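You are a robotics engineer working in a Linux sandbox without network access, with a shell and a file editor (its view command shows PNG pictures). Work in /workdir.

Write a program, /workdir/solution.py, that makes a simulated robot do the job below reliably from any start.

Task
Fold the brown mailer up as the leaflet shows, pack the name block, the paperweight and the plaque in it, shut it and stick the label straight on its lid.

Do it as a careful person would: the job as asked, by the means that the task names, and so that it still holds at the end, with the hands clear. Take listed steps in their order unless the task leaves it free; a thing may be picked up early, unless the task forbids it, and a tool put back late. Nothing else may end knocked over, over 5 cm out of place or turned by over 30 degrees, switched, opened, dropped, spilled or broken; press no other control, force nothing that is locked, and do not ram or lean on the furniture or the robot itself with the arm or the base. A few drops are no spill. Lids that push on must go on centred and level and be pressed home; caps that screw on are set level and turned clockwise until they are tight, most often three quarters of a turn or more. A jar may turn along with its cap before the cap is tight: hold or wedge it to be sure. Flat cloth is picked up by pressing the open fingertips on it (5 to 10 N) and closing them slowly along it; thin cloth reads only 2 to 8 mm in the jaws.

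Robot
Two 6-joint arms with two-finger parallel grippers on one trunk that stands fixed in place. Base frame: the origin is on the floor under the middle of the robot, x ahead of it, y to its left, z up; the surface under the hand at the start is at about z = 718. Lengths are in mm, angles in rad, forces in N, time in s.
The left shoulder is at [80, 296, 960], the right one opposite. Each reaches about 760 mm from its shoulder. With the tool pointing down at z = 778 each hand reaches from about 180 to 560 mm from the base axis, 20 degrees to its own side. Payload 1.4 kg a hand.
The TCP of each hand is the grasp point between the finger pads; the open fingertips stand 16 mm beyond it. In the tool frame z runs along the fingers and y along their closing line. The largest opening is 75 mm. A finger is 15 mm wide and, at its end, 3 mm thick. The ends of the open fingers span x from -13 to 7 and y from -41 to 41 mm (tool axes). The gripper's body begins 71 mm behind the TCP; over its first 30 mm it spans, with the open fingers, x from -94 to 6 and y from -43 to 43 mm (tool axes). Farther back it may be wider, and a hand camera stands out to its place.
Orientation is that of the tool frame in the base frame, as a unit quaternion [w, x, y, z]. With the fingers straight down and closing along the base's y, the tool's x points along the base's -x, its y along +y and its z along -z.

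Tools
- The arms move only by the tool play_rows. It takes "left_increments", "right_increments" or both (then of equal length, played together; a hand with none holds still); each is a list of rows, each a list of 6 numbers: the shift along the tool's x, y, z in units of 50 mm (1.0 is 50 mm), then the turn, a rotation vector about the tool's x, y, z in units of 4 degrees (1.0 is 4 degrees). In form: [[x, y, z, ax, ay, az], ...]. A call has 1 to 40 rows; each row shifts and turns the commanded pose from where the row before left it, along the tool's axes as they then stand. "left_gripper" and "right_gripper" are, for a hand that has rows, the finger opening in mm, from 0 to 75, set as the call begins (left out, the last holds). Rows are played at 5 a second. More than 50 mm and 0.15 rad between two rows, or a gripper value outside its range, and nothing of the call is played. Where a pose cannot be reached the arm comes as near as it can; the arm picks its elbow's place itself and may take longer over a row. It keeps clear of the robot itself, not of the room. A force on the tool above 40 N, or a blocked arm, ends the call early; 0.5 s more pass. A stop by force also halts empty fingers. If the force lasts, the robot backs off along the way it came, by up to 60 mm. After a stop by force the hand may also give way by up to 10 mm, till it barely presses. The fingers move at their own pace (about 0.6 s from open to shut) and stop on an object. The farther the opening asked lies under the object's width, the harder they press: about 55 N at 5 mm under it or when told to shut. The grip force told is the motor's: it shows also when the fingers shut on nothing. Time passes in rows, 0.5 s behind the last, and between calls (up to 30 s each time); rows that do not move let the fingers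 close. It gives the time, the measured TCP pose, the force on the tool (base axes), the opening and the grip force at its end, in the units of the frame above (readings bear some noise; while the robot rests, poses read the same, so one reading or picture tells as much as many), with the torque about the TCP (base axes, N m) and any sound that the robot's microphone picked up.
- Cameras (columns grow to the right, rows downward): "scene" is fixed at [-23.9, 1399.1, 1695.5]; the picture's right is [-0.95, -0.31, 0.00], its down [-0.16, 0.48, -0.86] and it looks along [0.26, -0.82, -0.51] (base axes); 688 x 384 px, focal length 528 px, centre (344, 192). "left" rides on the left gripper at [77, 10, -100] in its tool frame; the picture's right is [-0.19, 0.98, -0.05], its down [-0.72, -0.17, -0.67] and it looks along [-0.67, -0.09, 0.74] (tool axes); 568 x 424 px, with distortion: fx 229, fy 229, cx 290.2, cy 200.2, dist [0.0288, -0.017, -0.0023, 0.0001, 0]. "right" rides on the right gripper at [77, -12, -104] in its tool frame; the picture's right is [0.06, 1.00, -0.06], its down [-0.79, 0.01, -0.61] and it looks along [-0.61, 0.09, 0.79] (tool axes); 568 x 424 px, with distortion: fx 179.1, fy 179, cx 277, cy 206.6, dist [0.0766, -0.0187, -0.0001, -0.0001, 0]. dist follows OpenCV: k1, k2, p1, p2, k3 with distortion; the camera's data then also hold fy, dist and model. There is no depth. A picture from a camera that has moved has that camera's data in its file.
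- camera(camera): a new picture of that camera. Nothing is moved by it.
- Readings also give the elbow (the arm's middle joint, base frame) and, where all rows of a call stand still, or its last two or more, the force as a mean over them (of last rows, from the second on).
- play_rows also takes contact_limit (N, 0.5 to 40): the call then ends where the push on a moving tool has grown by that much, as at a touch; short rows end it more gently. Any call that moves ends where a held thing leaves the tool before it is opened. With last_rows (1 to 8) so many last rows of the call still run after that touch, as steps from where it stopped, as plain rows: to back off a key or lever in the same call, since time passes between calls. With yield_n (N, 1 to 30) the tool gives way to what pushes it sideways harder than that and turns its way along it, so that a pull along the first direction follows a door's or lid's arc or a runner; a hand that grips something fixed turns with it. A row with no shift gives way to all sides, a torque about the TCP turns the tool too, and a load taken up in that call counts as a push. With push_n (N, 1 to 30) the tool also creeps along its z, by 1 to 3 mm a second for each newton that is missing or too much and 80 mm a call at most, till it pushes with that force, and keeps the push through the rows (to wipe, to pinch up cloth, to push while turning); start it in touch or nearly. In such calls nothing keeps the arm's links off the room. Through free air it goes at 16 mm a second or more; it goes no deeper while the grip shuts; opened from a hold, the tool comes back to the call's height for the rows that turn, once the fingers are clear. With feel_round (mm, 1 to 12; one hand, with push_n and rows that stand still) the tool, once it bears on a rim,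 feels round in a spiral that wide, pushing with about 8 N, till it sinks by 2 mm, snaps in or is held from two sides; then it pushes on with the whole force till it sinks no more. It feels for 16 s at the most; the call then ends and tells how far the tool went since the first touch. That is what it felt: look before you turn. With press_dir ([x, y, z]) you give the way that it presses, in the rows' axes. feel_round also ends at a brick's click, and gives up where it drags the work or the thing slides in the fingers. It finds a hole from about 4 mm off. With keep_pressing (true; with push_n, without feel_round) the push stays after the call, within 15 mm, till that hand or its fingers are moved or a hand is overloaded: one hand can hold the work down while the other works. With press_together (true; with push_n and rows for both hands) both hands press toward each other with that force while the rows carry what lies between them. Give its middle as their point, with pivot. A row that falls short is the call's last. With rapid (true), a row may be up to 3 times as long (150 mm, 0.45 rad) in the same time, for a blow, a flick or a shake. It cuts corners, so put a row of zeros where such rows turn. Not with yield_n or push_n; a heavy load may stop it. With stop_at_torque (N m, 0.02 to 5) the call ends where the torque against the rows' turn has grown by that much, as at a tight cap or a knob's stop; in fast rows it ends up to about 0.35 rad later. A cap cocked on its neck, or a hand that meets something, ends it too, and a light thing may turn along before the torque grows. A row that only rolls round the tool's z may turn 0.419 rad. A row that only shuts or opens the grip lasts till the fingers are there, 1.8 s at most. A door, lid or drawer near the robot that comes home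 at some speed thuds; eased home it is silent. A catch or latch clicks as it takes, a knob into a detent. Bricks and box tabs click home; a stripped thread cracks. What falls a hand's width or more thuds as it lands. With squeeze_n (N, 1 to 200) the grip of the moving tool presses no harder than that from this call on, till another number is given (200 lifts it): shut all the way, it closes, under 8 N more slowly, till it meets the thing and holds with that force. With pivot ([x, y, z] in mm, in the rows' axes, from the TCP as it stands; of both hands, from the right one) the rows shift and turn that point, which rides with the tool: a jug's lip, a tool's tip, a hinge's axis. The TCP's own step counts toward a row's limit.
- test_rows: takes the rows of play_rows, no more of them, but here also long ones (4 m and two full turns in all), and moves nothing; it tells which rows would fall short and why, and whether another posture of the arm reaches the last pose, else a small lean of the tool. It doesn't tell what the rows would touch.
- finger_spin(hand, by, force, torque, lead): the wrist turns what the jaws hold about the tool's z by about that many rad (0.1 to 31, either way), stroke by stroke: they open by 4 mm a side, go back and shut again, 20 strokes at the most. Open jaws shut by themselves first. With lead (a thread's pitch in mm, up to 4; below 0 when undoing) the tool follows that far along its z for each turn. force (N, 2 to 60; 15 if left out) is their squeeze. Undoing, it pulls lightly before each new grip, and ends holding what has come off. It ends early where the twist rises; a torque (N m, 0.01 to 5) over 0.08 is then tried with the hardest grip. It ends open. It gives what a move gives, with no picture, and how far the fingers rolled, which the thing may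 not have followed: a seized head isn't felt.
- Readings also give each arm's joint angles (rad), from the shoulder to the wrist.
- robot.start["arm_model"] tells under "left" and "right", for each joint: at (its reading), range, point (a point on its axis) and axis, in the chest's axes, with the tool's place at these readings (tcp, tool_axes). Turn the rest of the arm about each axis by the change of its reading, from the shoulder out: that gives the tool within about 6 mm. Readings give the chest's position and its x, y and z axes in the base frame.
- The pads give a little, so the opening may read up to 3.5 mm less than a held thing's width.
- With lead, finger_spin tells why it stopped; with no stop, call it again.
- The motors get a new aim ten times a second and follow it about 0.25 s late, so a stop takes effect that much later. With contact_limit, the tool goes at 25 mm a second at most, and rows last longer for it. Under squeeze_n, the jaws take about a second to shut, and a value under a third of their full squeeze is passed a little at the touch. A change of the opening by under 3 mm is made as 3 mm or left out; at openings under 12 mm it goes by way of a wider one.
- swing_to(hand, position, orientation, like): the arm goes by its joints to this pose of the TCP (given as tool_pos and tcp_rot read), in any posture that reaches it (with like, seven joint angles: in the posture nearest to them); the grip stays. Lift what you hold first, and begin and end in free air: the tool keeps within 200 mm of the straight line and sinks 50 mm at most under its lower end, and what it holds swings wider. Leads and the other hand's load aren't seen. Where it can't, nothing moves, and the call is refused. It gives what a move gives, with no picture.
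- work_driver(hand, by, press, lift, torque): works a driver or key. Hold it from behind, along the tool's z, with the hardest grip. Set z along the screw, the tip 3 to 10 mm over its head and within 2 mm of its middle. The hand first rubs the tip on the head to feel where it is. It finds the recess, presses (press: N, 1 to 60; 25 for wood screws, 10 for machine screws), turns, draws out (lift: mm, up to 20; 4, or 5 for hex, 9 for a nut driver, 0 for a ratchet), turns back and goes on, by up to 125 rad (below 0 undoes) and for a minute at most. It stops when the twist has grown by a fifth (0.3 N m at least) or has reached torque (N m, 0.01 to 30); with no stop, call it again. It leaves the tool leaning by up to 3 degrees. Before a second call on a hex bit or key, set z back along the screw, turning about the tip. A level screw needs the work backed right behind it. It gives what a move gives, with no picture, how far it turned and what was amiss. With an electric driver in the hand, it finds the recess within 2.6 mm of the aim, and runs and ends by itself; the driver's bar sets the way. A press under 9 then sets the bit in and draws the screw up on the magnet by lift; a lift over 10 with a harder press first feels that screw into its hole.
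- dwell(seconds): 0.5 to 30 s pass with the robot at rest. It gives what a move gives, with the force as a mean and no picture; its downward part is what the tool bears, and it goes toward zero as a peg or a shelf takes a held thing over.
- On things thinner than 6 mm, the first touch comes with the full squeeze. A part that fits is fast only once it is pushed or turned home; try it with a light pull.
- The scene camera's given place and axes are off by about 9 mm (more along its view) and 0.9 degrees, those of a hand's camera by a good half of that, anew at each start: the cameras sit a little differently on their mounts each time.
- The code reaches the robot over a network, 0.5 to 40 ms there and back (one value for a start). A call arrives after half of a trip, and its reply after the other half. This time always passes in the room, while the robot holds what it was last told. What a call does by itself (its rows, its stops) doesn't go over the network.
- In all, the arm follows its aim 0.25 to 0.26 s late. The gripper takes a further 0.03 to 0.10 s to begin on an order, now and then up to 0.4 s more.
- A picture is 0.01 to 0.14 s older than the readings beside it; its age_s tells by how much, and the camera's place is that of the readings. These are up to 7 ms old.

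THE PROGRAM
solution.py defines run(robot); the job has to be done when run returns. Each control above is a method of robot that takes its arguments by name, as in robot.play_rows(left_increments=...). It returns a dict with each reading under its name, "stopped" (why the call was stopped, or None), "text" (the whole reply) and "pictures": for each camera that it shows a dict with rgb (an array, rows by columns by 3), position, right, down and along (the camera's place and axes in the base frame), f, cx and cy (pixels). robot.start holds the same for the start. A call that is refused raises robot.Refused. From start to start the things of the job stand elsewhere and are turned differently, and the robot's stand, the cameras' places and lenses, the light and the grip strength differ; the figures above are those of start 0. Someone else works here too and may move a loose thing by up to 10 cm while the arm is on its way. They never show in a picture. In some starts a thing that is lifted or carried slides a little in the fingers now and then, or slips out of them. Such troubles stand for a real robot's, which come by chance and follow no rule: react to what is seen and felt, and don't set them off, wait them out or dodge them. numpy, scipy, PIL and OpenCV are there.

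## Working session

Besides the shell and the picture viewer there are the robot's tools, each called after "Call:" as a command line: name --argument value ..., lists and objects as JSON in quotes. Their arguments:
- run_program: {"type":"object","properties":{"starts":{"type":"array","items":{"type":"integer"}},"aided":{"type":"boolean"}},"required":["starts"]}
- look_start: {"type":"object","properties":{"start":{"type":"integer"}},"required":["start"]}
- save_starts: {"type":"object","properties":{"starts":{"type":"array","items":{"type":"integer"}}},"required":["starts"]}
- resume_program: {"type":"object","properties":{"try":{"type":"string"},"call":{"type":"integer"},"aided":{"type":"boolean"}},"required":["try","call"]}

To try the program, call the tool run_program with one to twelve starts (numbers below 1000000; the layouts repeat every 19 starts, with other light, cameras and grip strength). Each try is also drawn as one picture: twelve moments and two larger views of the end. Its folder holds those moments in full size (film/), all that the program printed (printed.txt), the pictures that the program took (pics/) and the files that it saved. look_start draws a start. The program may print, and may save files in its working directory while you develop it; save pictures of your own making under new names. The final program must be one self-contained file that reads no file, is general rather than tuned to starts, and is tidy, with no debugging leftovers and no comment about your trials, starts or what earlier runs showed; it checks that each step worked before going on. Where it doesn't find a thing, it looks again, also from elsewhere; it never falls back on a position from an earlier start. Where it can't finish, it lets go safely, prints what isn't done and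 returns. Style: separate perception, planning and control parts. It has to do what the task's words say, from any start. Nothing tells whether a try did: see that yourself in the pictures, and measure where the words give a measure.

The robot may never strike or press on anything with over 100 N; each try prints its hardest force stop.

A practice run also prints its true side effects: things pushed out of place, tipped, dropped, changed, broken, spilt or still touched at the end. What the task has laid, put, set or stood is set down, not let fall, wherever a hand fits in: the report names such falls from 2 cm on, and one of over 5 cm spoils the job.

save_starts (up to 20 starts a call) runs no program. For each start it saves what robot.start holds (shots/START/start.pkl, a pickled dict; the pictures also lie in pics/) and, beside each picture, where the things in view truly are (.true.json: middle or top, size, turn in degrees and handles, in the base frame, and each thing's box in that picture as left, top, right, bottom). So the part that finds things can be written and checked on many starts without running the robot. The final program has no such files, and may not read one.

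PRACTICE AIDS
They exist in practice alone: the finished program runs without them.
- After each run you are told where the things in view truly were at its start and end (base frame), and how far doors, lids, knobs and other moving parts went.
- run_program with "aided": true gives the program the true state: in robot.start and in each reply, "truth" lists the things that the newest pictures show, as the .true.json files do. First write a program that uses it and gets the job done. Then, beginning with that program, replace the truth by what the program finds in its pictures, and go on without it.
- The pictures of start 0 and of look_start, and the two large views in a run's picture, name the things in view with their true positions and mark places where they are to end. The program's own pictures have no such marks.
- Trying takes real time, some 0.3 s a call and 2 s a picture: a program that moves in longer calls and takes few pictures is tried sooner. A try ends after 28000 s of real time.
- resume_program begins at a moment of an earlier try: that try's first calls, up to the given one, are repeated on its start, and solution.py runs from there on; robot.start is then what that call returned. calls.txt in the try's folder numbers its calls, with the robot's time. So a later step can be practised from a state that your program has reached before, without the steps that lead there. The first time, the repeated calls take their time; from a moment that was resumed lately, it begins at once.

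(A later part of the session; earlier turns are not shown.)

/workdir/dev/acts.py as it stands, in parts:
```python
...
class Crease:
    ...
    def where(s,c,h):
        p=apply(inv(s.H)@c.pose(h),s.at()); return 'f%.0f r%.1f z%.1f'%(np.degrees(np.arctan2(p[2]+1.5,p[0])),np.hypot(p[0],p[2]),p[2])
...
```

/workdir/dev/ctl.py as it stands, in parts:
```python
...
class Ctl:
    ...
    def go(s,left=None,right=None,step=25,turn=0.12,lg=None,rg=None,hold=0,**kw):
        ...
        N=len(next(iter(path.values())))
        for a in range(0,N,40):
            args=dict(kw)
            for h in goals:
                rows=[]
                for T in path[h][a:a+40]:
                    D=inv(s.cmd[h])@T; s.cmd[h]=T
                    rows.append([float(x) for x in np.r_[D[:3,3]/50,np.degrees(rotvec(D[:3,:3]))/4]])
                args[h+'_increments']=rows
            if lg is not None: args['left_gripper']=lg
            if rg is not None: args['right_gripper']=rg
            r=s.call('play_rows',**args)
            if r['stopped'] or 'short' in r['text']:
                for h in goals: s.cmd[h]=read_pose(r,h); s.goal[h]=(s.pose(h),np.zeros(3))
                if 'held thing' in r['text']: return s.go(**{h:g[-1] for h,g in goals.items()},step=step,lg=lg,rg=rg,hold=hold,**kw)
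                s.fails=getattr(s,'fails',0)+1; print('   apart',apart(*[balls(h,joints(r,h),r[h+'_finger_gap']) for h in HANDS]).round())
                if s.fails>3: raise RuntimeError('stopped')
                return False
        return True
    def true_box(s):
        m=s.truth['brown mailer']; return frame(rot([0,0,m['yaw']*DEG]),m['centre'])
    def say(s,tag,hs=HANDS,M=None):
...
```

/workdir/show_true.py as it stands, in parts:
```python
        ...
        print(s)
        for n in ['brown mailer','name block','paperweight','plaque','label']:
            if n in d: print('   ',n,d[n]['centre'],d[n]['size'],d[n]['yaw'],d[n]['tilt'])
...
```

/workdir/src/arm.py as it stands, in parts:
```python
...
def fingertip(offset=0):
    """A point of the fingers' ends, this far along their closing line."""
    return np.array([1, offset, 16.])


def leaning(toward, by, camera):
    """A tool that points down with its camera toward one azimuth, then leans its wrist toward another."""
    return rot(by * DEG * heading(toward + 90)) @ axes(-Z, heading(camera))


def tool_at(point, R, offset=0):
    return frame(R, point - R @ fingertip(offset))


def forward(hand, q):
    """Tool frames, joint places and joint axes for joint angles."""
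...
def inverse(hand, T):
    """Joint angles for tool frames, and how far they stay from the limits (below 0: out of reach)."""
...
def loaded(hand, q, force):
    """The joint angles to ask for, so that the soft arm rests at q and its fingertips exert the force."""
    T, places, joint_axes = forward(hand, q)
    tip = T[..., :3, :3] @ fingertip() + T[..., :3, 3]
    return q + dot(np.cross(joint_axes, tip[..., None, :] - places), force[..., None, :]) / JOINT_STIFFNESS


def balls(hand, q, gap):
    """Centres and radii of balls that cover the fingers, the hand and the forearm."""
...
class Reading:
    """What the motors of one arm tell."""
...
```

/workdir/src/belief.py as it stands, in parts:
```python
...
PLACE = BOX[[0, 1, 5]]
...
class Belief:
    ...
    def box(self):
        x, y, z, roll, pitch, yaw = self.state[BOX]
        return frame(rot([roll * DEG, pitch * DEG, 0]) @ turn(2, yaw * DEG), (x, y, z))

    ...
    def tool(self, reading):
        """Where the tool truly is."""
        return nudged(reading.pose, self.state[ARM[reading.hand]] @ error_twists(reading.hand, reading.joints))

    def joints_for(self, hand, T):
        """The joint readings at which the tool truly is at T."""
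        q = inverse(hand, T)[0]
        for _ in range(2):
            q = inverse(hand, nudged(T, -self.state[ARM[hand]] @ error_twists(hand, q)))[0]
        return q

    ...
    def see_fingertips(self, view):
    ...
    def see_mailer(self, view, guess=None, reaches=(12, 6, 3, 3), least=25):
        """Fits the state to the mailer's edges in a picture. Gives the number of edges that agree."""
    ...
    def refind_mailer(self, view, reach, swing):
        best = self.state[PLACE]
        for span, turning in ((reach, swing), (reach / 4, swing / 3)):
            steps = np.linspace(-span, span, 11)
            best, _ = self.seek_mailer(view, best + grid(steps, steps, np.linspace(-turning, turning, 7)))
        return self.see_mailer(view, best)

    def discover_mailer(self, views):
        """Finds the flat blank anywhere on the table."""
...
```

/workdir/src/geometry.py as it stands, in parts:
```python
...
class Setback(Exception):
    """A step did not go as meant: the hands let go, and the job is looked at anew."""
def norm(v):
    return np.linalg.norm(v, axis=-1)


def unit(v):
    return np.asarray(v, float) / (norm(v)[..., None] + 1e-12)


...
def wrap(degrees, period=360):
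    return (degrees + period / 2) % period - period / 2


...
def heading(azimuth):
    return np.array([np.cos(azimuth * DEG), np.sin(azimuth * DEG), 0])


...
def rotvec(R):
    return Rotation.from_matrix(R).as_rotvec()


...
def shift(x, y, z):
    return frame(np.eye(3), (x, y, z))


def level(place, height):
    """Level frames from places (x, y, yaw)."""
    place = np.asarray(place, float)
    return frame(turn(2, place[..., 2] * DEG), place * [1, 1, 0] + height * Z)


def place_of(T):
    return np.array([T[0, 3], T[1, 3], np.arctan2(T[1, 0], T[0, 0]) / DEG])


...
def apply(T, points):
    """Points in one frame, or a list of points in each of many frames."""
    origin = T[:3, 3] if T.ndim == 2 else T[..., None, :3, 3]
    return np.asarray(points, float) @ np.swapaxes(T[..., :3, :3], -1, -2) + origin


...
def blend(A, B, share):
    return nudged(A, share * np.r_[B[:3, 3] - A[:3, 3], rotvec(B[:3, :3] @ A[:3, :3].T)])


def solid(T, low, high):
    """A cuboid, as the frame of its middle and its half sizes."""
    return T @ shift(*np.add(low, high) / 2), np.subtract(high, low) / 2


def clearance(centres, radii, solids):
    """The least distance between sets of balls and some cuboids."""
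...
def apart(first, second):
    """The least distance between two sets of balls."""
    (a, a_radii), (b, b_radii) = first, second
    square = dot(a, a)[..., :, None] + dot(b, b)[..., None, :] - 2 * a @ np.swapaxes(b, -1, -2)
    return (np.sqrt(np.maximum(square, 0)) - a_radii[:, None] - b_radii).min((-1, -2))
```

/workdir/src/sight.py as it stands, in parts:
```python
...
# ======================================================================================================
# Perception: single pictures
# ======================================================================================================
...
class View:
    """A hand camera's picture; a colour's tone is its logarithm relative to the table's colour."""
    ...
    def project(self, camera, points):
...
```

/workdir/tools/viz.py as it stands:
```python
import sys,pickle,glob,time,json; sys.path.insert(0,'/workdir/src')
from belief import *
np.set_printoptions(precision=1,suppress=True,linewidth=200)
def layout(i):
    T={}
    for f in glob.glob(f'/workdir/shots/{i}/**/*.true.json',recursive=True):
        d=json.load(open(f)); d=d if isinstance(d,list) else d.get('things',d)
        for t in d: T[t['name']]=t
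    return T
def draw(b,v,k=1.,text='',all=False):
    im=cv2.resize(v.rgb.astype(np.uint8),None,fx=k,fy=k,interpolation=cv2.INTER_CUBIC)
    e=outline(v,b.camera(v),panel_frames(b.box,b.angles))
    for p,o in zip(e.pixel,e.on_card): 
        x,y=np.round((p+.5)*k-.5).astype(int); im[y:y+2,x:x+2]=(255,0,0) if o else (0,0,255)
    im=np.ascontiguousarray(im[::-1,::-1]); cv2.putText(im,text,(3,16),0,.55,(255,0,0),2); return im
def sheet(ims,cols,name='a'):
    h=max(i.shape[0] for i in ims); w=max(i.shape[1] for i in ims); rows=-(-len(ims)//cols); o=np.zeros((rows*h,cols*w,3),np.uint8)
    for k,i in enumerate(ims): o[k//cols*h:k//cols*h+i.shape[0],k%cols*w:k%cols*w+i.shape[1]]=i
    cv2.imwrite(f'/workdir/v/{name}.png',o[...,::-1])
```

```bash
cd /workdir/src && cat > route.py <<'E'
from belief import *

# ======================================================================================================
# Planning: ways for one arm
# ======================================================================================================


def joint_distance(a, b):
    return norm((a - b) * JOINT_LEVER)


def resample(points, lengths, step):
    """Evenly spaced points along a path whose legs have these lengths."""
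    along = np.r_[0, np.cumsum(lengths)]
    stops = np.linspace(0, along[-1], int(along[-1] / step) + 2)
    return np.stack([np.interp(stops, along, column) for column in np.transpose(points)], 1)


def find_route(start, goal, room, berth):
    """Joint angles from start to goal that keep room(q) at the berth, by growing two random trees."""
    random = np.random.default_rng(0)
    at_start, at_goal = room(np.array([start, goal])) - 2

    def roomy(q):
        near_ends = np.minimum(at_start + joint_distance(q, start) / 10, at_goal + joint_distance(q, goal) / 10)
        return (room(q) >= np.minimum(berth, near_ends)).all()

    def free(a, b):
        q = np.linspace(a, b, int(joint_distance(a, b) / 10) + 2)
        return roomy(q[::5]) and roomy(q)

    def nearest(branches, q):
        return branches[joint_distance(np.array([branch[-1] for branch in branches]), q).argmin()]

    def shortened(path):
        for _ in range(40):
            i, j = np.sort(random.choice(len(path) - 1, 2, replace=False))
            a, b = (path[k] + random.random() * (path[k + 1] - path[k]) for k in (i, j))
            if free(a, b):
                path = path[:i + 1] + [a, b] + path[j + 1:]
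        return np.array(path)

    if free(start, goal):
        return np.array([start, goal])
    trees = [[start]], [[goal]]
    for i in range(1500):
        aim = start + random.random() * (goal - start) + random.normal(size=6) * (60 + i / 2) / JOINT_LEVER
        aim = np.clip(aim, LIMITS[0] + .08, LIMITS[1] - .08)
        branch = nearest(trees[i % 2], aim)
        q = branch[-1] + (aim - branch[-1]) * min(1, 100 / joint_distance(aim, branch[-1]))
        if free(branch[-1], q):
            trees[i % 2].append(branch + [q])
            other = nearest(trees[1 - i % 2], q)
            if free(q, other[-1]):
                return shortened((branch + [q] + other[::-1])[::-1 if i % 2 else 1])
    return None
E
cat > motion.py <<'E'
from route import *

# ======================================================================================================
# Control: moving the arms
# ======================================================================================================

Key = namedtuple('Key', 'pose force', defaults=[np.zeros(3)])


def between(a, b, share):
    return Key(blend(a.pose, b.pose, share), a.force + share * (b.force - a.force))


def subdivide(start, stops, step, turning):
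    """Puts enough keys between the stops, each a dict by hand, for all hands to move in small steps."""
    rows = []
    for stop in stops:
        count = 1 + int(max(max(norm(key.pose[:3, 3] - start[hand].pose[:3, 3]) / step,
                                norm(rotvec(key.pose[:3, :3] @ start[hand].pose[:3, :3].T)) / turning
                                + norm(key.force - start[hand].force) / 8) for hand, key in stop.items()))
        rows += [{hand: between(start[hand], key, (i + 1) / count) for hand, key in stop.items()}
                 for i in range(count)]
        start = stop
    return rows


class Arms:
    """Takes the tools to true poses, with forces at the fingertips."""

    def __init__(self, robot, belief):
        self.robot, self.belief = robot, belief
        self.reading = {hand: Reading(robot.start, hand) for hand in HANDS}
        self.obstacles = lambda: []
        self.command, self.goal, self.lag = {}, {}, {}
        for hand in HANDS:
            self.rebase(hand)

    def call(self, control, **arguments):
        try:
            reply = getattr(self.robot, control)(**arguments)
        except self.robot.Refused as refusal:
            raise Setback(f'the robot refused: {refusal}') from refusal
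        if 'clock' in reply:
            self.reading = {hand: Reading(reply, hand) for hand in HANDS}
        return reply

    def pose(self, hand):
        return self.belief.tool(self.reading[hand])

    def view(self, hand):
        return View(self.call('camera', camera=hand)['pictures'][hand], self.reading[hand])

    def rebase(self, hand):
        self.command[hand], self.goal[hand] = Key(self.reading[hand].pose), Key(self.pose(hand))
        self.lag[hand] = self.reading[hand].joints, np.zeros(6)

    def synchronise(self, hand):
        """Rows are relative; one absolute move makes the commanded pose exactly known."""
        T = self.command[hand].pose
        self.call('swing_to', hand=hand, position=T[:3, 3].tolist(),
                  orientation=np.roll(Rotation.from_matrix(T[:3, :3]).as_quat(), 1).tolist())

    def order(self, hand, key):
        """The pose to command for a key, allowing for the arm's errors, softness and friction."""
        q = self.belief.joints_for(hand, key.pose)
        before, lag = self.lag[hand]
        self.lag[hand] = q, np.clip(lag + 1.5 * (q - before), -JOINT_LAG, JOINT_LAG)
        q = loaded(hand, q, key.force) + self.lag[hand][1]
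        return Key(forward(hand, np.clip(q, LIMITS[0] + .01, LIMITS[1] - .01))[0])

    def play(self, stops, step=25, hold=0, **options):
        """Moves through stops, each a dict of keys by hand, and rests for some rows at the last."""
        rows = subdivide(self.goal, stops + stops[-1:] * hold, step, .12)
        rows = subdivide(self.command, [{hand: self.order(hand, key) for hand, key in row.items()}
                                        for row in rows], 49, .145)
        self.goal.update(stops[-1])
        for first in range(0, len(rows), 40):
            increments = {hand + '_increments': [] for hand in rows[0]}
            for row in rows[first:first + 40]:
                for hand, key in row.items():
                    move = inv(self.command[hand].pose) @ key.pose
                    increments[hand + '_increments'].append(
                        np.r_[move[:3, 3] / 50, rotvec(move[:3, :3]) / (4 * DEG)].tolist())
                self.command.update(row)
            reply = self.call('play_rows', **increments, **options)
            if reply['stopped'] or 'short by' in reply['text']:
                if 'held thing' not in reply['text']:
                    for hand in rows[0]:
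                        self.rebase(hand)
                    raise Setback(f'a move ended early ({reply["stopped"] or "out of reach"})')
                for hand in rows[0]:
                    self.rebase(hand)
                return self.play(stops[-1:], step, hold, **options)

    def travel(self, hand, T, gap):
        """Goes to a pose on a way that keeps clear of everything."""
        other, solids = OTHER[hand], TRUNK + self.obstacles()
        other_arm = balls(other, inverse(other, self.pose(other))[0], self.reading[other].gap)

        def room(q):
            arm = balls(hand, q, gap)
            return np.minimum(clearance(*arm, solids), apart(arm, other_arm) - 10)

        for berth in (22, 8):
            path = find_route(inverse(hand, self.goal[hand].pose)[0], inverse(hand, T)[0], room, berth)
            if path is not None:
                poses = forward(hand, resample(path, joint_distance(path[1:], path[:-1]), 24))[0]
                return self.play([{hand: Key(pose)} for pose in poses[1:]], 45, **{hand + '_gripper': gap})
        raise Setback(f'no free way for the {hand} hand')
E
cat > /workdir/tools/harness.py <<'E'
"""development only: logs calls, saves observations"""
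import sys,pickle,os,time,json; sys.path.insert(0,'/workdir/src')
import numpy as np,cv2
np.set_printoptions(precision=1,suppress=True,linewidth=200)
SHORT={'front wall':'front','back wall':'back','lid':'lid','tuck flap':'tuck'}
for a in ('left ','right '):
    for u,w in {'front ear':'front ear','back ear':'back ear','lid wing':'wing','outer wall':'outer','wall top':'top','inner wall':'inner'}.items(): SHORT[a+u]=a+w
def tight(o): return ' '.join(o.replace('. ',' ').replace('.]',']').split()).replace('[ ','[').replace(' ]',']').replace('-0 ','0 ')
class Spy:
    def __init__(s,robot,n=0):
        s.robot=robot; s.start=s.r=robot.start; s.Refused=robot.Refused; s.n=n; s.truth={}; s.fresh={}; s.note(s.r); s.tag=''; s.belief=None; s.f=open('log.txt','w'); os.makedirs('obs',exist_ok=True)
    def log(s,*a): print(tight(' '.join(map(str,a))),file=s.f,flush=True)
    def note(s,r):
        if 'truth' in r: s.fresh={SHORT.get(t['name'][13:],t['name']):t for t in r['truth']}; s.truth.update(s.fresh)
    def __getattr__(s,name):
        def f(**kw):
            s.n+=1; r=getattr(s.robot,name)(**kw); s.note(r)
            if 'clock' in r: s.r={k:v for k,v in r.items() if k not in('pictures','truth','text')}
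            for l in r['text'].split('\n'):
                if not l.startswith(('clock','left_','right_','chest','taken','left joints','right joints')): s.log('>',s.n,l[:200])
            if name=='camera':
                h=kw['camera']; p=dict(r['pictures'][h]); p['rgb']=cv2.imencode('.jpg',np.asarray(p['rgb']),[cv2.IMWRITE_JPEG_QUALITY,98,cv2.IMWRITE_JPEG_SAMPLING_FACTOR,0x111111])[1]
                b=s.belief and (s.belief.state,s.belief.covariance)
                pickle.dump((h,p,s.r,b,s.truth,list(s.fresh),s.tag),open('obs/%04d.pkl'%s.n,'wb'))
            elif getattr(s.__dict__.get('after'),'__call__',None): s.after(name,kw)
            return r
        return f
E
cat >> /workdir/tools/viz.py <<'E'
def load(f):
    h,p,r,st,truth,fresh,tag=pickle.load(open(f,'rb')); p['rgb']=cv2.imdecode(p['rgb'],1); v=View(p,Reading(r,h)); b=Belief()
    if st: b.state,b.covariance=st[0].copy(),st[1].copy()
    v.b,v.truth,v.fresh,v.tag,v.n,v.r=b,truth,fresh,tag,int(f[-8:-4]),r; return v
def obs(run): return sorted(glob.glob(f'/workdir/runs/{run}/obs/*.pkl'))
E
cat > /workdir/solution.py <<'E'
import sys; sys.path.insert(0,'/workdir/tools')
from harness import *
from motion import *
def run(robot):
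    spy=Spy(robot); b=spy.belief=Belief(); arms=Arms(spy,b); t0=time.time()
    for h in HANDS:
        try: arms.synchronise(h)
        except Setback as e: print(e)
    V=[]; spy.tag='survey'
    for az,*pitch in ((-.25,-.1,1.85,1.42),(-.25,-.25,1.85,1.15),(.7,-.25,1.85,1.15),(.7,-.1,1.85,1.42)):
        for h in HANDS: arms.travel(h,forward(h,np.array([-SIDE[h]*az,*pitch,0,0]))[0],75)
        for h in HANDS: V.append(arms.view(h)); b.see_fingertips(V[-1])
    f=b.discover_mailer(V[4:]); n=[b.refind_mailer(v,50,9) for v in V[::-1] if v is not f]
    def err():
        m=spy.truth['brown mailer']; e=b.state[PLACE]-[*m['centre'][:2],m['yaw']]; e[2]=wrap(e[2]); return np.r_[e,b.box[2,3]-m['centre'][2]]
    print(n,err())
    t=spy.truth['label']; L=level([*t['centre'][:2],t['yaw']],t['centre'][2])
    S=[solid(L,(-60,-40,-76),(60,102,0)),solid(np.eye(4),(-900,-900,0),(900,900,b.table+18)),solid(np.eye(4),(570,-900,0),(900,900,1000))]
    if 'leaflet' in spy.truth: t=spy.truth['leaflet']; S.append((level([*t['centre'][:2],t['yaw']],t['centre'][2]),np.array(t['size'])/2))
    arms.obstacles=lambda:S; rng=np.random.default_rng(0); spy.tag='cal'
    rest={h:forward(h,np.array([SIDE[h]*.1,-.25,1.85,1.3,0,0]))[0] for h in HANDS}
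    arms.travel('right',rest['right'],75)
    for h in HANDS:
        c=apply(b.box,[0,50,0]); d=SHOULDER[h]-c; home=np.arctan2(d[1],d[0])/DEG
        T=np.array([tool_at(c+[*rng.normal(0,70,2),rng.uniform(70,130)],leaning(home+rng.uniform(-80,80),rng.uniform(0,50),home+rng.uniform(-90,90))) for _ in range(600)])
        q,m=inverse(h,T); v=V[h=='right']; px=np.array([v.project(t@v.mount,c) for t in T])
        ok=(m>.2)&(clearance(*balls(h,q,75),TRUNK+S)>30)&(abs(px-[284,130])<[130,70]).all(1)&(apart(balls(h,q,75),balls(OTHER[h],arms.reading[OTHER[h]].joints,75))>40)
        q,T=q[ok],T[ok]; got=[int(norm(q-q.mean(0)).argmin())]
        while len(got)<5: got.append(int(norm(q[:,None]-q[got]).min(1).argmax()))
        n=[]
        for i in sorted(got,key=lambda i:q[i,5]):
            arms.travel(h,T[i],75); v=arms.view(h); b.see_fingertips(v); n.append(b.see_mailer(v))
        print(h,ok.sum(),n,err()); arms.travel(h,rest[h],75)
    del S[2]
    def close(h,p,az,height,tag):
        C=[(tool_at(p+height*Z-off*heading(az+a),leaning(az+w,le,az+a)),abs(a)+le*1.5+abs(w)/3) for a in range(-60,61,20) for w in (-60,-30,0,30,60) for le in (0,15,30,45) for off in [(height+116)*np.tan((15+le)*DEG)*-1+77+116*np.sin(le*DEG)]]
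        T=np.array([c[0] for c in C]); q,m=inverse(h,T); ok=(m>.1)&(clearance(*balls(h,q,75),TRUNK+S)>20)
        if not ok.any(): return print('no look',tag)
        arms.travel(h,T[np.where(ok,[c[1] for c in C],1e9).argmin()],75); spy.tag=tag; arms.view(h)
    close('right',L[:3,3],place_of(L)[2]-90,50,'label'); arms.travel('right',rest['right'],75)
    for n in ('name block','paperweight','plaque'):
        p=np.array(spy.truth[n]['centre']); d=SHOULDER['left']-p; close('left',p,np.arctan2(d[1],d[0])/DEG,60,n)
    S[1]=solid(np.eye(4),(-900,-900,0),(900,900,b.table))
    # two-finger slide
    p0=b.state[PLACE].copy(); d=np.r_[unit([370,0]-p0[:2])*30,-20]; path=level(p0+np.linspace(0,1,10)[:,None]*d,b.box[2,3])
    pts=[(k*x,y,1.3) for k in (1,-1) for x,y in ((176,0),(110,78),(110,-78),(100,170))]+[(0,236,1.3)]; G={}
    for h in HANDS:
        G[h]=[]
        for p in pts:
            w=apply(path[5],p); v=SHOULDER[h]-w; az=np.arctan2(v[1],v[0])/DEG
            for le,ca in ((10,0),(10,-60*SIDE[h]),(25,0)):
                K=inv(path[5])@tool_at(w,leaning(az,le,az+ca)); q,m=inverse(h,path@K)
                if m.min()>.15 and clearance(*balls(h,q,0),TRUNK+S[:1]+S[2:]).min()>20: G[h].append((p,K,balls(h,q,0))); break
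    A,B=max(((a,c) for a in G['left'] for c in G['right'] if apart(a[2],c[2]).min()>30),key=lambda e:norm(np.subtract(e[0][0],e[1][0])))
    K={'left':A[1],'right':B[1]}
    for F,P in ((8,path),(13,path[::-1])):
        for h in HANDS: arms.travel(h,shift(0,0,25)@P[0]@K[h],0)
        m0=spy.truth['brown mailer']
        arms.play([{h:Key(shift(0,0,z)@P[0]@K[h],-f*Z) for h in HANDS} for z,f in ((6,0),(0,0),(0,F))],hold=1)
        tip=lambda M,h:apply(M@K[h],fingertip())
        arms.play([{h:Key(M@K[h],F*(.4*unit(tip(N,h)-tip(O,h))-Z)) for h in HANDS} for M,O,N in zip(P,[P[0],*P],[*P[1:],P[-1]])],hold=1)
        fz=[round(arms.reading[h].force[2]) for h in HANDS]; e=[(apply(arms.pose(h),fingertip())-tip(P[-1],h)).round() for h in HANDS]
        arms.play([{h:Key(shift(0,0,z)@P[-1]@K[h]) for h in HANDS} for z in (0,5,40)]); spy.tag='slid'; arms.view('left'); m1=spy.truth['brown mailer']
        print(tight(f"slide {A[0][:2]} {B[0][:2]} want {(P[-1]-P[0])[:2,3].round()} got {np.subtract(m1['centre'],m0['centre'])[:2]} {m1['yaw']-m0['yaw']} F{fz} {e[0]} {e[1]}"))
    print(time.time()-t0)
E
```

```text
(no output)
```

Call:
run_program --starts '[38,41]' --aided true

```text
start 38: the program ran to its end; ended at 145 s after 62 calls; force stops 0; side effects: none; picture: runs/080_start38/film.png
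truly, at the start (base frame, mm): brown mailer middle [348.0, 55.0, 719.0], turned -104.0 degrees; name block middle [279.0, 279.0, 727.0], turned -32.0 degrees; brown mailer inside top [352.0, 54.0, 721.0], turned -104.0 degrees; paperweight middle [506.0, 215.0, 726.0], turned 172.0 degrees; plaque middle [595.0, 267.0, 726.0], turned -151.0 degrees; label middle [557.0, -175.0, 793.0], turned -118.0 degrees; brown mailer right outer wall middle [319.0, -58.0, 719.0], turned to -0.0 degrees (shut 90.0, open 0.0); brown mailer right wall top middle [312.0, -88.0, 719.0], turned to 0.0 degrees (shut 90.0, open 0.0); brown mailer right inner wall middle [304.0, -117.0, 719.0], turned to 0.0 degrees (shut 90.0, open 0.0); brown mailer right back ear middle [398.0, -70.0, 719.0], turned to 0.0 degrees (shut 90.0, open 0.0); brown mailer right front ear middle [244.0, -30.0, 719.0], turned to -0.0 degrees (shut 90.0, open 0.0); brown mailer back wall middle [427.0, 35.0, 719.0], turned to -0.0 degrees (shut 90.0, open 0.0); brown mailer front wall middle [270.0, 75.0, 719.0], turned to 0.0 degrees (shut 90.0, open 0.0); brown mailer right lid wing middle [480.0, -79.0, 719.0], turned to 0.0 degrees (shut 90.0, open 0.0); brown mailer left front ear middle [298.0, 179.0, 719.0], turned to -0.0 degrees (shut 90.0, open 0.0); brown mailer left wall top middle [384.0, 197.0, 719.0], turned to 0.0 degrees (shut 90.0, open 0.0)
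truly, at the end (base frame, mm): brown mailer middle [341.0, 50.0, 719.0], turned -106.0 degrees; name block middle [297.0, 337.0, 727.0], turned -33.0 degrees; brown mailer inside top [345.0, 49.0, 721.0], turned -106.0 degrees; paperweight middle [506.0, 215.0, 726.0], turned 172.0 degrees; plaque middle [595.0, 267.0, 726.0], turned -151.0 degrees; label middle [557.0, -175.0, 793.0], turned -118.0 degrees; brown mailer right inner wall middle [292.0, -120.0, 719.0], turned to 0.1 degrees (shut 90.0, open 0.0); brown mailer left inner wall middle [390.0, 220.0, 719.0], turned to 0.1 degrees (shut 90.0, open 0.0); brown mailer right wall top middle [301.0, -91.0, 719.0], turned to -0.1 degrees (shut 90.0, open 0.0); brown mailer left wall top middle [382.0, 191.0, 719.0], turned to -0.1 degrees (shut 90.0, open 0.0); brown mailer right outer wall middle [309.0, -61.0, 719.0], turned to 0.0 degrees (shut 90.0, open 0.0); brown mailer left outer wall middle [373.0, 162.0, 719.0], turned to 0.0 degrees (shut 90.0, open 0.0); brown mailer right back ear middle [388.0, -76.0, 719.0], turned to 0.0 degrees (shut 90.0, open 0.0); brown mailer right front ear middle [235.0, -32.0, 719.0], turned to 0.0 degrees (shut 90.0, open 0.0); brown mailer left front ear middle [295.0, 176.0, 719.0], turned to 0.0 degrees (shut 90.0, open 0.0); brown mailer left back ear middle [448.0, 132.0, 719.0], turned to 0.0 degrees (shut 90.0, open 0.0)
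truly, parts that move: brown mailer right outer wall turns from 90 (shut) to 0 (open) degrees: -0 at the start, -0 to -0 on the way, 0 at the end; brown mailer right wall top turns from 90 (shut) to 0 (open) degrees: 0 at the start, -0.1 to 0 on the way, -0.1 at the end; brown mailer right inner wall turns from 90 (shut) to 0 (open) degrees: 0 at the start, 0 to 0.2 on the way, 0.1 at the end; brown mailer right back ear turns from 90 (shut) to 0 (open) degrees: 0 at the start, 0 to 0 on the way, 0 at the end; brown mailer right front ear turns from 90 (shut) to 0 (open) degrees: -0 at the start, -0 to -0 on the way, 0 at the end; brown mailer back wall turns from 90 (shut) to 0 (open) degrees: -0 at the start, -0 to -0 on the way, -0 at the end; brown mailer front wall turns from 90 (shut) to 0 (open) degrees: 0 at the start, 0 to 0 on the way, 0 at the end; brown mailer right lid wing turns from 90 (shut) to 0 (open) degrees: 0 at the start, 0 to 0 on the way, 0 at the end
[115, 132, 176, 60, 125, 117, 190] [ 4.3 -0.2 -0.3  3.7]
left 266 [146, 175, 63, 109, 97] [ 4.1 -0.4 -0.3  1.6]
right 236 [127, 100, 118, 105, 118] [ 4.1 -0.6 -0.4  0.5]
slide (-176, 0) (176, 0) want [9 -28] got [5 -20] -13.0 F[12, 12] [-17 10 -0] [9 0 -0]
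slide (-176, 0) (176, 0) want [-9 28] got [-12 15] 11.0 F[14, 36] [10 -8 -2] [-24 -5 -1]
105.78734064102173

start 41: the program ran to its end; ended at 133 s after 62 calls; force stops 0; side effects: none; picture: runs/080_start41/film.png
truly, at the start (base frame, mm): brown mailer middle [435.0, -40.0, 731.0], turned -28.0 degrees; name block middle [375.0, 213.0, 738.0], turned 95.0 degrees; brown mailer inside top [437.0, -36.0, 732.0], turned -28.0 degrees; paperweight middle [597.0, 316.0, 737.0], turned -91.0 degrees; plaque middle [504.0, 346.0, 737.0], turned 166.0 degrees; label middle [477.0, -305.0, 805.0], turned -62.0 degrees; label feeder middle [515.0, -284.0, 767.0], turned -62.0 degrees; brown mailer front wall middle [398.0, -111.0, 731.0], turned to 0.0 degrees (shut 90.0, open 0.0); brown mailer right front ear middle [494.0, -160.0, 731.0], turned to -0.0 degrees (shut 90.0, open 0.0)
truly, at the end (base frame, mm): brown mailer middle [439.0, -40.0, 731.0], turned -28.0 degrees; name block middle [375.0, 213.0, 738.0], turned 95.0 degrees; brown mailer inside top [441.0, -36.0, 733.0], turned -28.0 degrees; paperweight middle [597.0, 316.0, 737.0], turned -91.0 degrees; plaque middle [504.0, 346.0, 737.0], turned 166.0 degrees; label middle [477.0, -305.0, 805.0], turned -62.0 degrees; brown mailer tuck flap middle [550.0, 169.0, 731.0], turned to 0.0 degrees (shut 90.0, open 0.0); brown mailer left front ear middle [306.0, -59.0, 731.0], turned to 0.0 degrees (shut 90.0, open 0.0); brown mailer lid middle [514.0, 102.0, 731.0], turned to 0.0 degrees (shut 90.0, open 0.0); brown mailer left outer wall middle [336.0, 14.0, 731.0], turned to 0.0 degrees (shut 90.0, open 0.0); brown mailer left wall top middle [309.0, 29.0, 731.0],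 turned to 0.0 degrees (shut 90.0, open 0.0); brown mailer left inner wall middle [282.0, 43.0, 731.0], turned to 0.0 degrees (shut 90.0, open 0.0); brown mailer left lid wing middle [429.0, 148.0, 731.0], turned to 0.0 degrees (shut 90.0, open 0.0); brown mailer front wall middle [401.0, -111.0, 731.0], turned to 0.0 degrees (shut 90.0, open 0.0); brown mailer right lid wing middle [600.0, 57.0, 731.0], turned to 0.0 degrees (shut 90.0, open 0.0); brown mailer back wall middle [477.0, 32.0, 731.0], turned to -0.0 degrees (shut 90.0, open 0.0)
truly, parts that move: brown mailer front wall turns from 90 (shut) to 0 (open) degrees: 0 at the start, 0 to 0 on the way, 0 at the end; brown mailer right front ear turns from 90 (shut) to 0 (open) degrees: -0 at the start, -0 to -0 on the way, -0 at the end; brown mailer left lid wing turns from 90 (shut) to 0 (open) degrees: 0 at the start, 0 to 0 on the way, 0 at the end; brown mailer left back ear turns from 90 (shut) to 0 (open) degrees: 0 at the start, 0 to 0 on the way, 0 at the end; brown mailer left inner wall turns from 90 (shut) to 0 (open) degrees: 0 at the start, 0 to 0 on the way, 0 at the end; brown mailer left wall top turns from 90 (shut) to 0 (open) degrees: 0 at the start, 0 to 0 on the way, 0 at the end; brown mailer left outer wall turns from 90 (shut) to 0 (open) degrees: -0 at the start, -0 to -0 on the way, 0 at the end; brown mailer tuck flap turns from 90 (shut) to 0 (open) degrees: -0 at the start, -0 to -0 on the way, 0 at the end
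[165, 163, 207, 98, 120, 183, 211] [6.8 2.6 0.5 0. ]
left 150 [144, 113, 138, 110, 119] [ 6.8  2.   0.4 -1.3]
right 165 [109, 124, 107, 145, 139] [ 6.6  0.8  0.2 -2.1]
slide (0, 236) (-110, -78) want [-26 14] got [-15 7] -14.0 F[14, 7] [-7 3 -1] [1 -1 -1]
slide (0, 236) (-110, -78) want [26 -14] got [19 -7] 14.0 F[13, 11] [2 0 -4] [-1 7 -2]
103.59049439430237
```

```bash
cd /workdir && cat > /tmp/t2.py <<'E'
import sys; sys.path.insert(0,'/workdir/tools')
from viz import *
V=[load(f) for f in obs(sys.argv[1])]; b=V[18].b
sheet([cv2.resize(draw(b,v,1,v.tag),None,fx=.7,fy=.7,interpolation=cv2.INTER_AREA) for v in V[:8]+V[18:22]],4)
E
python /tmp/t2.py 080_start38; du -sh runs/080_start38; df -h /workdir | tail -1
```

```text
17M	runs/080_start38
/dev/vda        252G  2.5G   79G   3% /
```

View /workdir/v/a.png

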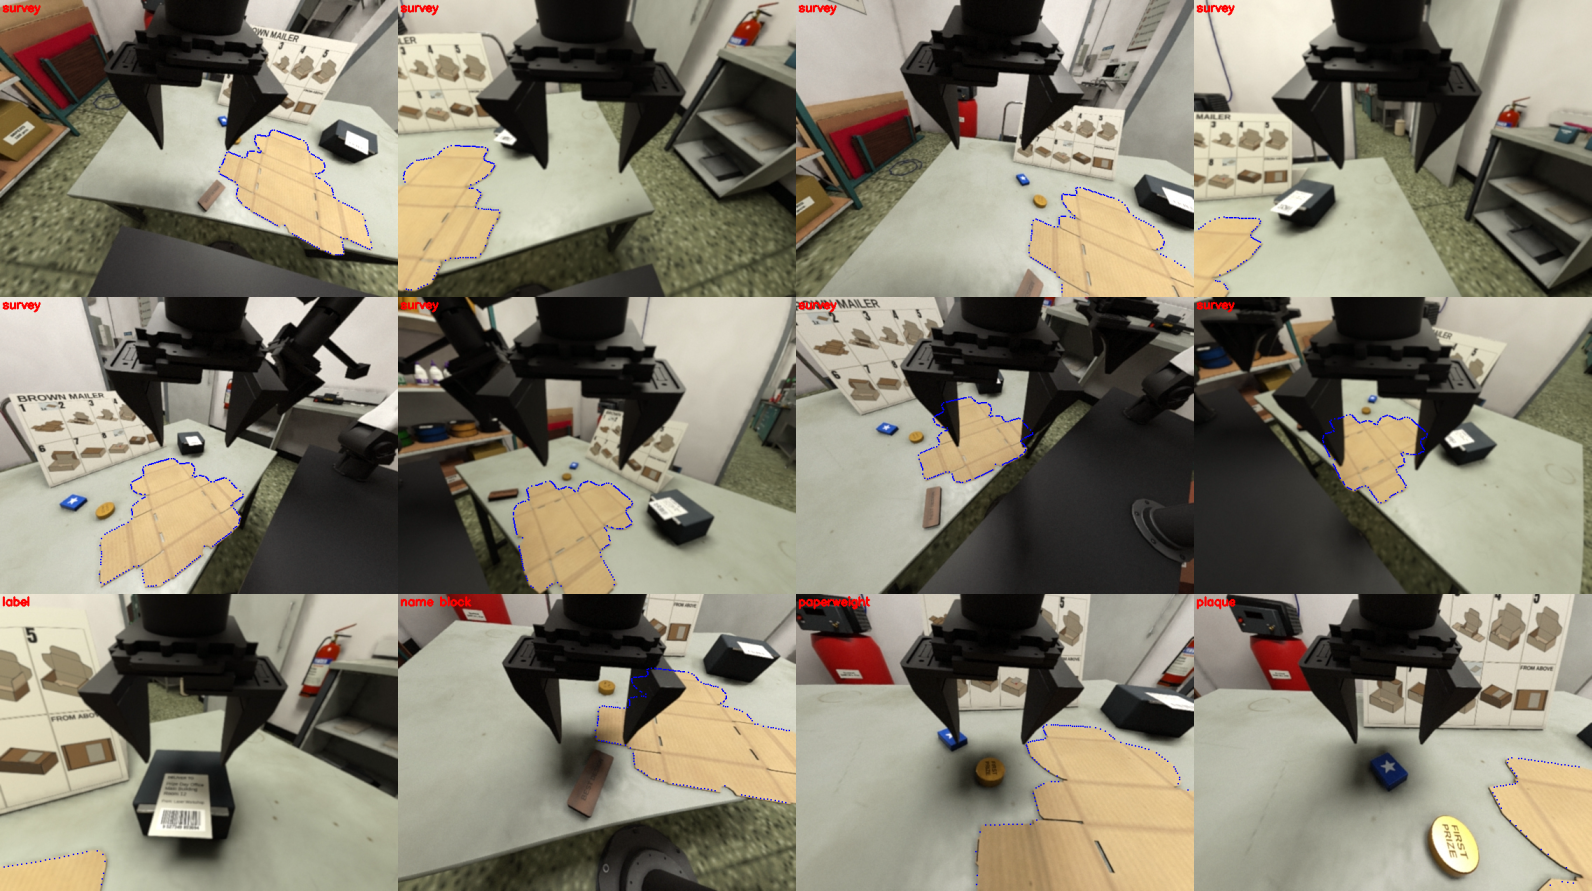

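```bash
cd /workdir && sed -i 's/(.7,-.1,1.85,1.42))/(.45,.15,1.55,1.42))/; s/for le,ca in ((10,0),(10,-60\*SIDE\[h\]),(25,0))/for le,ca in ((14,0),(14,-60*SIDE[h]),(25,0))/; s/leaning(az,le,az+ca))/leaning(az+ca,le,az+ca))/; s/((8,path),(13,path\[::-1\]))/((7,path),(10,path[::-1]))/; s/F\*(.4\*unit/F*((.6 if F<9 else .45)*unit/' solution.py && sed -i 's/^    print(n,err())/    spy.log(n,err())/; s/^        print(h,ok.sum()/        spy.log(h,ok.sum()/; s/^        print(tight(f"slide/        spy.log(tight(f"slide/' solution.py
```

```text
(no output)
```

Call:
run_program --starts '[39,40,42,43,44,47,48,50,51,52,54,56]' --aided true

```text
start 39: the program ran to its end; ended at 138 s after 62 calls; force stops 0; side effects: none; picture: runs/081_start39/film.png
truly, at the start (base frame, mm): brown mailer middle [268.0, 51.0, 714.0], turned -99.0 degrees; name block middle [263.0, 327.0, 722.0], turned -121.0 degrees; brown mailer inside top [272.0, 50.0, 716.0], turned -99.0 degrees; paperweight middle [461.0, 191.0, 721.0], turned -138.0 degrees; plaque middle [355.0, 290.0, 721.0], turned -44.0 degrees; label middle [353.0, -410.0, 788.0], turned -89.0 degrees; brown mailer right outer wall middle [250.0, -64.0, 714.0], turned to -0.0 degrees (shut 90.0, open 0.0); brown mailer right back ear middle [330.0, -68.0, 714.0], turned to 0.0 degrees (shut 90.0, open 0.0); brown mailer right wall top middle [246.0, -94.0, 714.0], turned to 0.0 degrees (shut 90.0, open 0.0); brown mailer left inner wall middle [295.0, 226.0, 714.0], turned to 0.0 degrees (shut 90.0, open 0.0); brown mailer back wall middle [348.0, 39.0, 714.0], turned to -0.0 degrees (shut 90.0, open 0.0); brown mailer right front ear middle [173.0, -44.0, 714.0], turned to -0.0 degrees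 (shut 90.0, open 0.0); brown mailer right inner wall middle [241.0, -124.0, 714.0], turned to 0.0 degrees (shut 90.0, open 0.0); brown mailer left wall top middle [290.0, 196.0, 714.0], turned to 0.0 degrees (shut 90.0, open 0.0); brown mailer front wall middle [188.0, 63.0, 714.0], turned to 0.0 degrees (shut 90.0, open 0.0); brown mailer left back ear middle [363.0, 146.0, 714.0], turned to 0.0 degrees (shut 90.0, open 0.0)
truly, at the end (base frame, mm): brown mailer middle [271.0, 53.0, 714.0], turned -100.0 degrees; name block middle [263.0, 327.0, 722.0], turned -121.0 degrees; brown mailer inside top [275.0, 52.0, 716.0], turned -100.0 degrees; paperweight middle [461.0, 191.0, 721.0], turned -138.0 degrees; plaque middle [355.0, 290.0, 721.0], turned -44.0 degrees; label middle [353.0, -410.0, 788.0], turned -89.0 degrees; brown mailer right lid wing middle [413.0, -70.0, 714.0], turned to -0.0 degrees (shut 90.0, open 0.0); brown mailer left inner wall middle [302.0, 227.0, 714.0], turned to 0.1 degrees (shut 90.0, open 0.0); brown mailer left wall top middle [297.0, 198.0, 714.0], turned to -0.1 degrees (shut 90.0, open 0.0); brown mailer left outer wall middle [291.0, 167.0, 714.0], turned to 0.0 degrees (shut 90.0, open 0.0); brown mailer right back ear middle [331.0, -67.0, 714.0], turned to 0.0 degrees (shut 90.0, open 0.0); brown mailer left front ear middle [211.0, 173.0, 714.0], turned to 0.0 degrees (shut 90.0, open 0.0); brown mailer lid middle [429.0, 25.0, 714.0], turned to 0.0 degrees (shut 90.0, open 0.0); brown mailer left back ear middle [368.0, 146.0, 714.0], turned to 0.0 degrees (shut 90.0, open 0.0); brown mailer tuck flap middle [504.0, 12.0, 714.0], turned to 0.0 degrees (shut 90.0, open 0.0); brown mailer back wall middle [351.0, 39.0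, 714.0], turned to -0.0 degrees (shut 90.0, open 0.0)
truly, parts that move: brown mailer right outer wall turns from 90 (shut) to 0 (open) degrees: -0 at the start, -0 to -0 on the way, -0 at the end; brown mailer right back ear turns from 90 (shut) to 0 (open) degrees: 0 at the start, 0 to 0 on the way, 0 at the end; brown mailer right wall top turns from 90 (shut) to 0 (open) degrees: 0 at the start, 0 to 0 on the way, 0 at the end; brown mailer left inner wall turns from 90 (shut) to 0 (open) degrees: 0 at the start, 0 to 0.1 on the way, 0.1 at the end; brown mailer back wall turns from 90 (shut) to 0 (open) degrees: -0 at the start, -0 to -0 on the way, -0 at the end; brown mailer right front ear turns from 90 (shut) to 0 (open) degrees: -0 at the start, -0 to -0 on the way, -0 at the end; brown mailer right inner wall turns from 90 (shut) to 0 (open) degrees: 0 at the start, 0 to 0 on the way, 0 at the end; brown mailer left wall top turns from 90 (shut) to 0 (open) degrees: 0 at the start, -0.1 to 0 on the way, -0.1 at the end
116.26483845710754

start 40: the program crashed; ended at 125 s after 50 calls; force stops 0; side effects: none; picture: runs/081_start40/film.png
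truly, at the start (base frame, mm): brown mailer middle [346.0, 165.0, 723.0], turned -51.0 degrees; name block middle [196.0, 552.0, 731.0], turned 126.0 degrees; brown mailer inside top [349.0, 167.0, 725.0], turned -51.0 degrees; paperweight middle [304.0, 385.0, 730.0], turned -175.0 degrees; plaque middle [305.0, 564.0, 730.0], turned 176.0 degrees; label middle [355.0, -132.0, 797.0], turned -42.0 degrees; brown mailer right front ear middle [351.0, 30.0, 723.0], turned to -0.0 degrees (shut 90.0, open 0.0); brown mailer left lid wing middle [412.0, 341.0, 723.0], turned to 0.0 degrees (shut 90.0, open 0.0); brown mailer front wall middle [283.0, 114.0, 723.0], turned to 0.0 degrees (shut 90.0, open 0.0); brown mailer left back ear middle [341.0, 299.0, 723.0], turned to 0.0 degrees (shut 90.0, open 0.0); label feeder middle [384.0, -100.0, 759.0], turned -42.0 degrees; brown mailer right outer wall middle [418.0, 74.0, 723.0], turned to -0.0 degrees (shut 90.0, open 0.0); brown mailer left inner wall middle [236.0, 303.0, 723.0], turned to 0.0 degrees (shut 90.0, open 0.0); brown mailer left wall top middle [254.0, 280.0, 723.0], turned to 0.0 degrees (shut 90.0, open 0.0); brown mailer right wall top middle [437.0, 50.0, 723.0], turned to 0.0 degrees (shut 90.0, open 0.0); brown mailer left outer wall middle [274.0, 255.0, 723.0], turned to -0.0 degrees (shut 90.0, open 0.0)
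truly, at the end (base frame, mm): brown mailer middle [346.0, 165.0, 723.0], turned -51.0 degrees; name block middle [196.0, 552.0, 731.0], turned 126.0 degrees; brown mailer inside top [349.0, 167.0, 725.0], turned -51.0 degrees; paperweight middle [304.0, 385.0, 730.0], turned -175.0 degrees; plaque middle [305.0, 564.0, 730.0], turned 176.0 degrees; label middle [355.0, -132.0, 797.0], turned -42.0 degrees; brown mailer left lid wing middle [412.0, 341.0, 723.0], turned to 0.0 degrees (shut 90.0, open 0.0); brown mailer left back ear middle [341.0, 299.0, 723.0], turned to 0.0 degrees (shut 90.0, open 0.0); brown mailer left inner wall middle [236.0, 303.0, 723.0], turned to 0.0 degrees (shut 90.0, open 0.0); brown mailer left wall top middle [254.0, 280.0, 723.0], turned to 0.0 degrees (shut 90.0, open 0.0); brown mailer left outer wall middle [274.0, 255.0, 723.0], turned to -0.0 degrees (shut 90.0, open 0.0); brown mailer tuck flap middle [531.0, 312.0, 723.0], turned to -0.0 degrees (shut 90.0, open 0.0); brown mailer lid middle [471.0, 265.0, 723.0], turned to -0.0 degrees (shut 90.0, open 0.0); label feeder middle [384.0, -100.0, 759.0], turned -42.0 degrees; brown mailer back wall middle [409.0, 215.0, 723.0], turned to -0.0 degrees (shut 90.0, open 0.0); brown mailer left front ear middle [216.0, 200.0, 723.0], turned to -0.0 degrees (shut 90.0, open 0.0)
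truly, parts that move: brown mailer right front ear turns from 90 (shut) to 0 (open) degrees: -0 at the start, -0 to -0 on the way, -0 at the end; brown mailer left lid wing turns from 90 (shut) to 0 (open) degrees: 0 at the start, 0 to 0 on the way, 0 at the end; brown mailer front wall turns from 90 (shut) to 0 (open) degrees: 0 at the start, 0 to 0 on the way, 0 at the end; brown mailer left back ear turns from 90 (shut) to 0 (open) degrees: 0 at the start, 0 to 0 on the way, 0 at the end; brown mailer right outer wall turns from 90 (shut) to 0 (open) degrees: -0 at the start, -0 to -0 on the way, -0 at the end; brown mailer left inner wall turns from 90 (shut) to 0 (open) degrees: 0 at the start, 0 to 0 on the way, 0 at the end; brown mailer left wall top turns from 90 (shut) to 0 (open) degrees: 0 at the start, 0 to 0 on the way, 0 at the end; brown mailer right wall top turns from 90 (shut) to 0 (open) degrees: 0 at the start, 0 to 0 on the way, 0 at the end
Traceback (most recent call last):
  File "solution.py", line 54, in run
    A,B=max(((a,c) for a in G['left'] for c in G['right'] if apart(a[2],c[2]).min()>30),key=lambda e:norm(np.subtract(e[0][0],e[1][0])))
        ~~~^^^^^^^^^^^^^^^^^^^^^^^^^^^^^^^^^^^^^^^^^^^^^^^^^^^^^^^^^^^^^^^^^^^^^^^^^^^^^^^^^^^^^^^^^^^^^^^^^^^^^^^^^^^^^^^^^^^^^^^^^^^^^
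ValueError: max() iterable argument is empty

start 42: the program ran to its end; ended at 141 s after 62 calls; force stops 0; side effects: none; picture: runs/081_start42/film.png
truly, at the start (base frame, mm): brown mailer middle [338.0, 125.0, 726.0], turned -86.0 degrees; name block middle [283.0, 359.0, 733.0], turned -179.0 degrees; brown mailer inside top [342.0, 126.0, 727.0], turned -86.0 degrees; paperweight middle [490.0, 408.0, 732.0], turned 7.0 degrees; plaque middle [638.0, 377.0, 732.0], turned -77.0 degrees; label middle [514.0, -128.0, 800.0], turned -102.0 degrees; brown mailer right front ear middle [267.0, 11.0, 726.0], turned to -0.0 degrees (shut 90.0, open 0.0); brown mailer left inner wall middle [325.0, 302.0, 726.0], turned to 0.0 degrees (shut 90.0, open 0.0); brown mailer right outer wall middle [347.0, 10.0, 726.0], turned to -0.0 degrees (shut 90.0, open 0.0); brown mailer right wall top middle [350.0, -21.0, 726.0], turned to 0.0 degrees (shut 90.0, open 0.0); brown mailer left wall top middle [327.0, 272.0, 726.0], turned to 0.0 degrees (shut 90.0, open 0.0); brown mailer right inner wall middle [352.0, -51.0, 726.0], turned to 0.0 degrees (shut 90.0, open 0.0); brown mailer front wall middle [258.0, 119.0, 726.0], turned to 0.0 degrees (shut 90.0, open 0.0); brown mailer left outer wall middle [329.0, 241.0, 726.0], turned to -0.0 degrees (shut 90.0, open 0.0); brown mailer left front ear middle [251.0, 227.0, 726.0], turned to -0.0 degrees (shut 90.0, open 0.0); brown mailer right back ear middle [426.0, 24.0, 726.0], turned to 0.0 degrees (shut 90.0, open 0.0)
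truly, at the end (base frame, mm): brown mailer middle [309.0, 128.0, 726.0], turned -74.0 degrees; name block middle [283.0, 359.0, 733.0], turned -179.0 degrees; brown mailer inside top [312.0, 129.0, 728.0], turned -74.0 degrees; paperweight middle [490.0, 408.0, 732.0], turned 7.0 degrees; plaque middle [638.0, 377.0, 732.0], turned -77.0 degrees; label middle [514.0, -128.0, 800.0], turned -102.0 degrees; brown mailer right inner wall middle [357.0, -42.0, 726.0], turned to 0.0 degrees (shut 90.0, open 0.0); brown mailer right wall top middle [349.0, -13.0, 726.0], turned to -0.0 degrees (shut 90.0, open 0.0); brown mailer left back ear middle [355.0, 254.0, 726.0], turned to 0.0 degrees (shut 90.0, open 0.0); brown mailer left inner wall middle [260.0, 299.0, 726.0], turned to 0.0 degrees (shut 90.0, open 0.0); brown mailer left wall top middle [268.0, 270.0, 726.0], turned to -0.0 degrees (shut 90.0, open 0.0); brown mailer right outer wall middle [340.0, 17.0, 726.0], turned to 0.0 degrees (shut 90.0, open 0.0); brown mailer left outer wall middle [277.0, 240.0, 726.0], turned to 0.0 degrees (shut 90.0, open 0.0); brown mailer right front ear middle [262.0, 2.0, 726.0], turned to 0.0 degrees (shut 90.0, open 0.0); brown mailer right back ear middle [415.0, 46.0, 726.0], turned to 0.0 degrees (shut 90.0, open 0.0); brown mailer left lid wing middle [437.0, 266.0, 726.0], turned to 0.0 degrees (shut 90.0, open 0.0)
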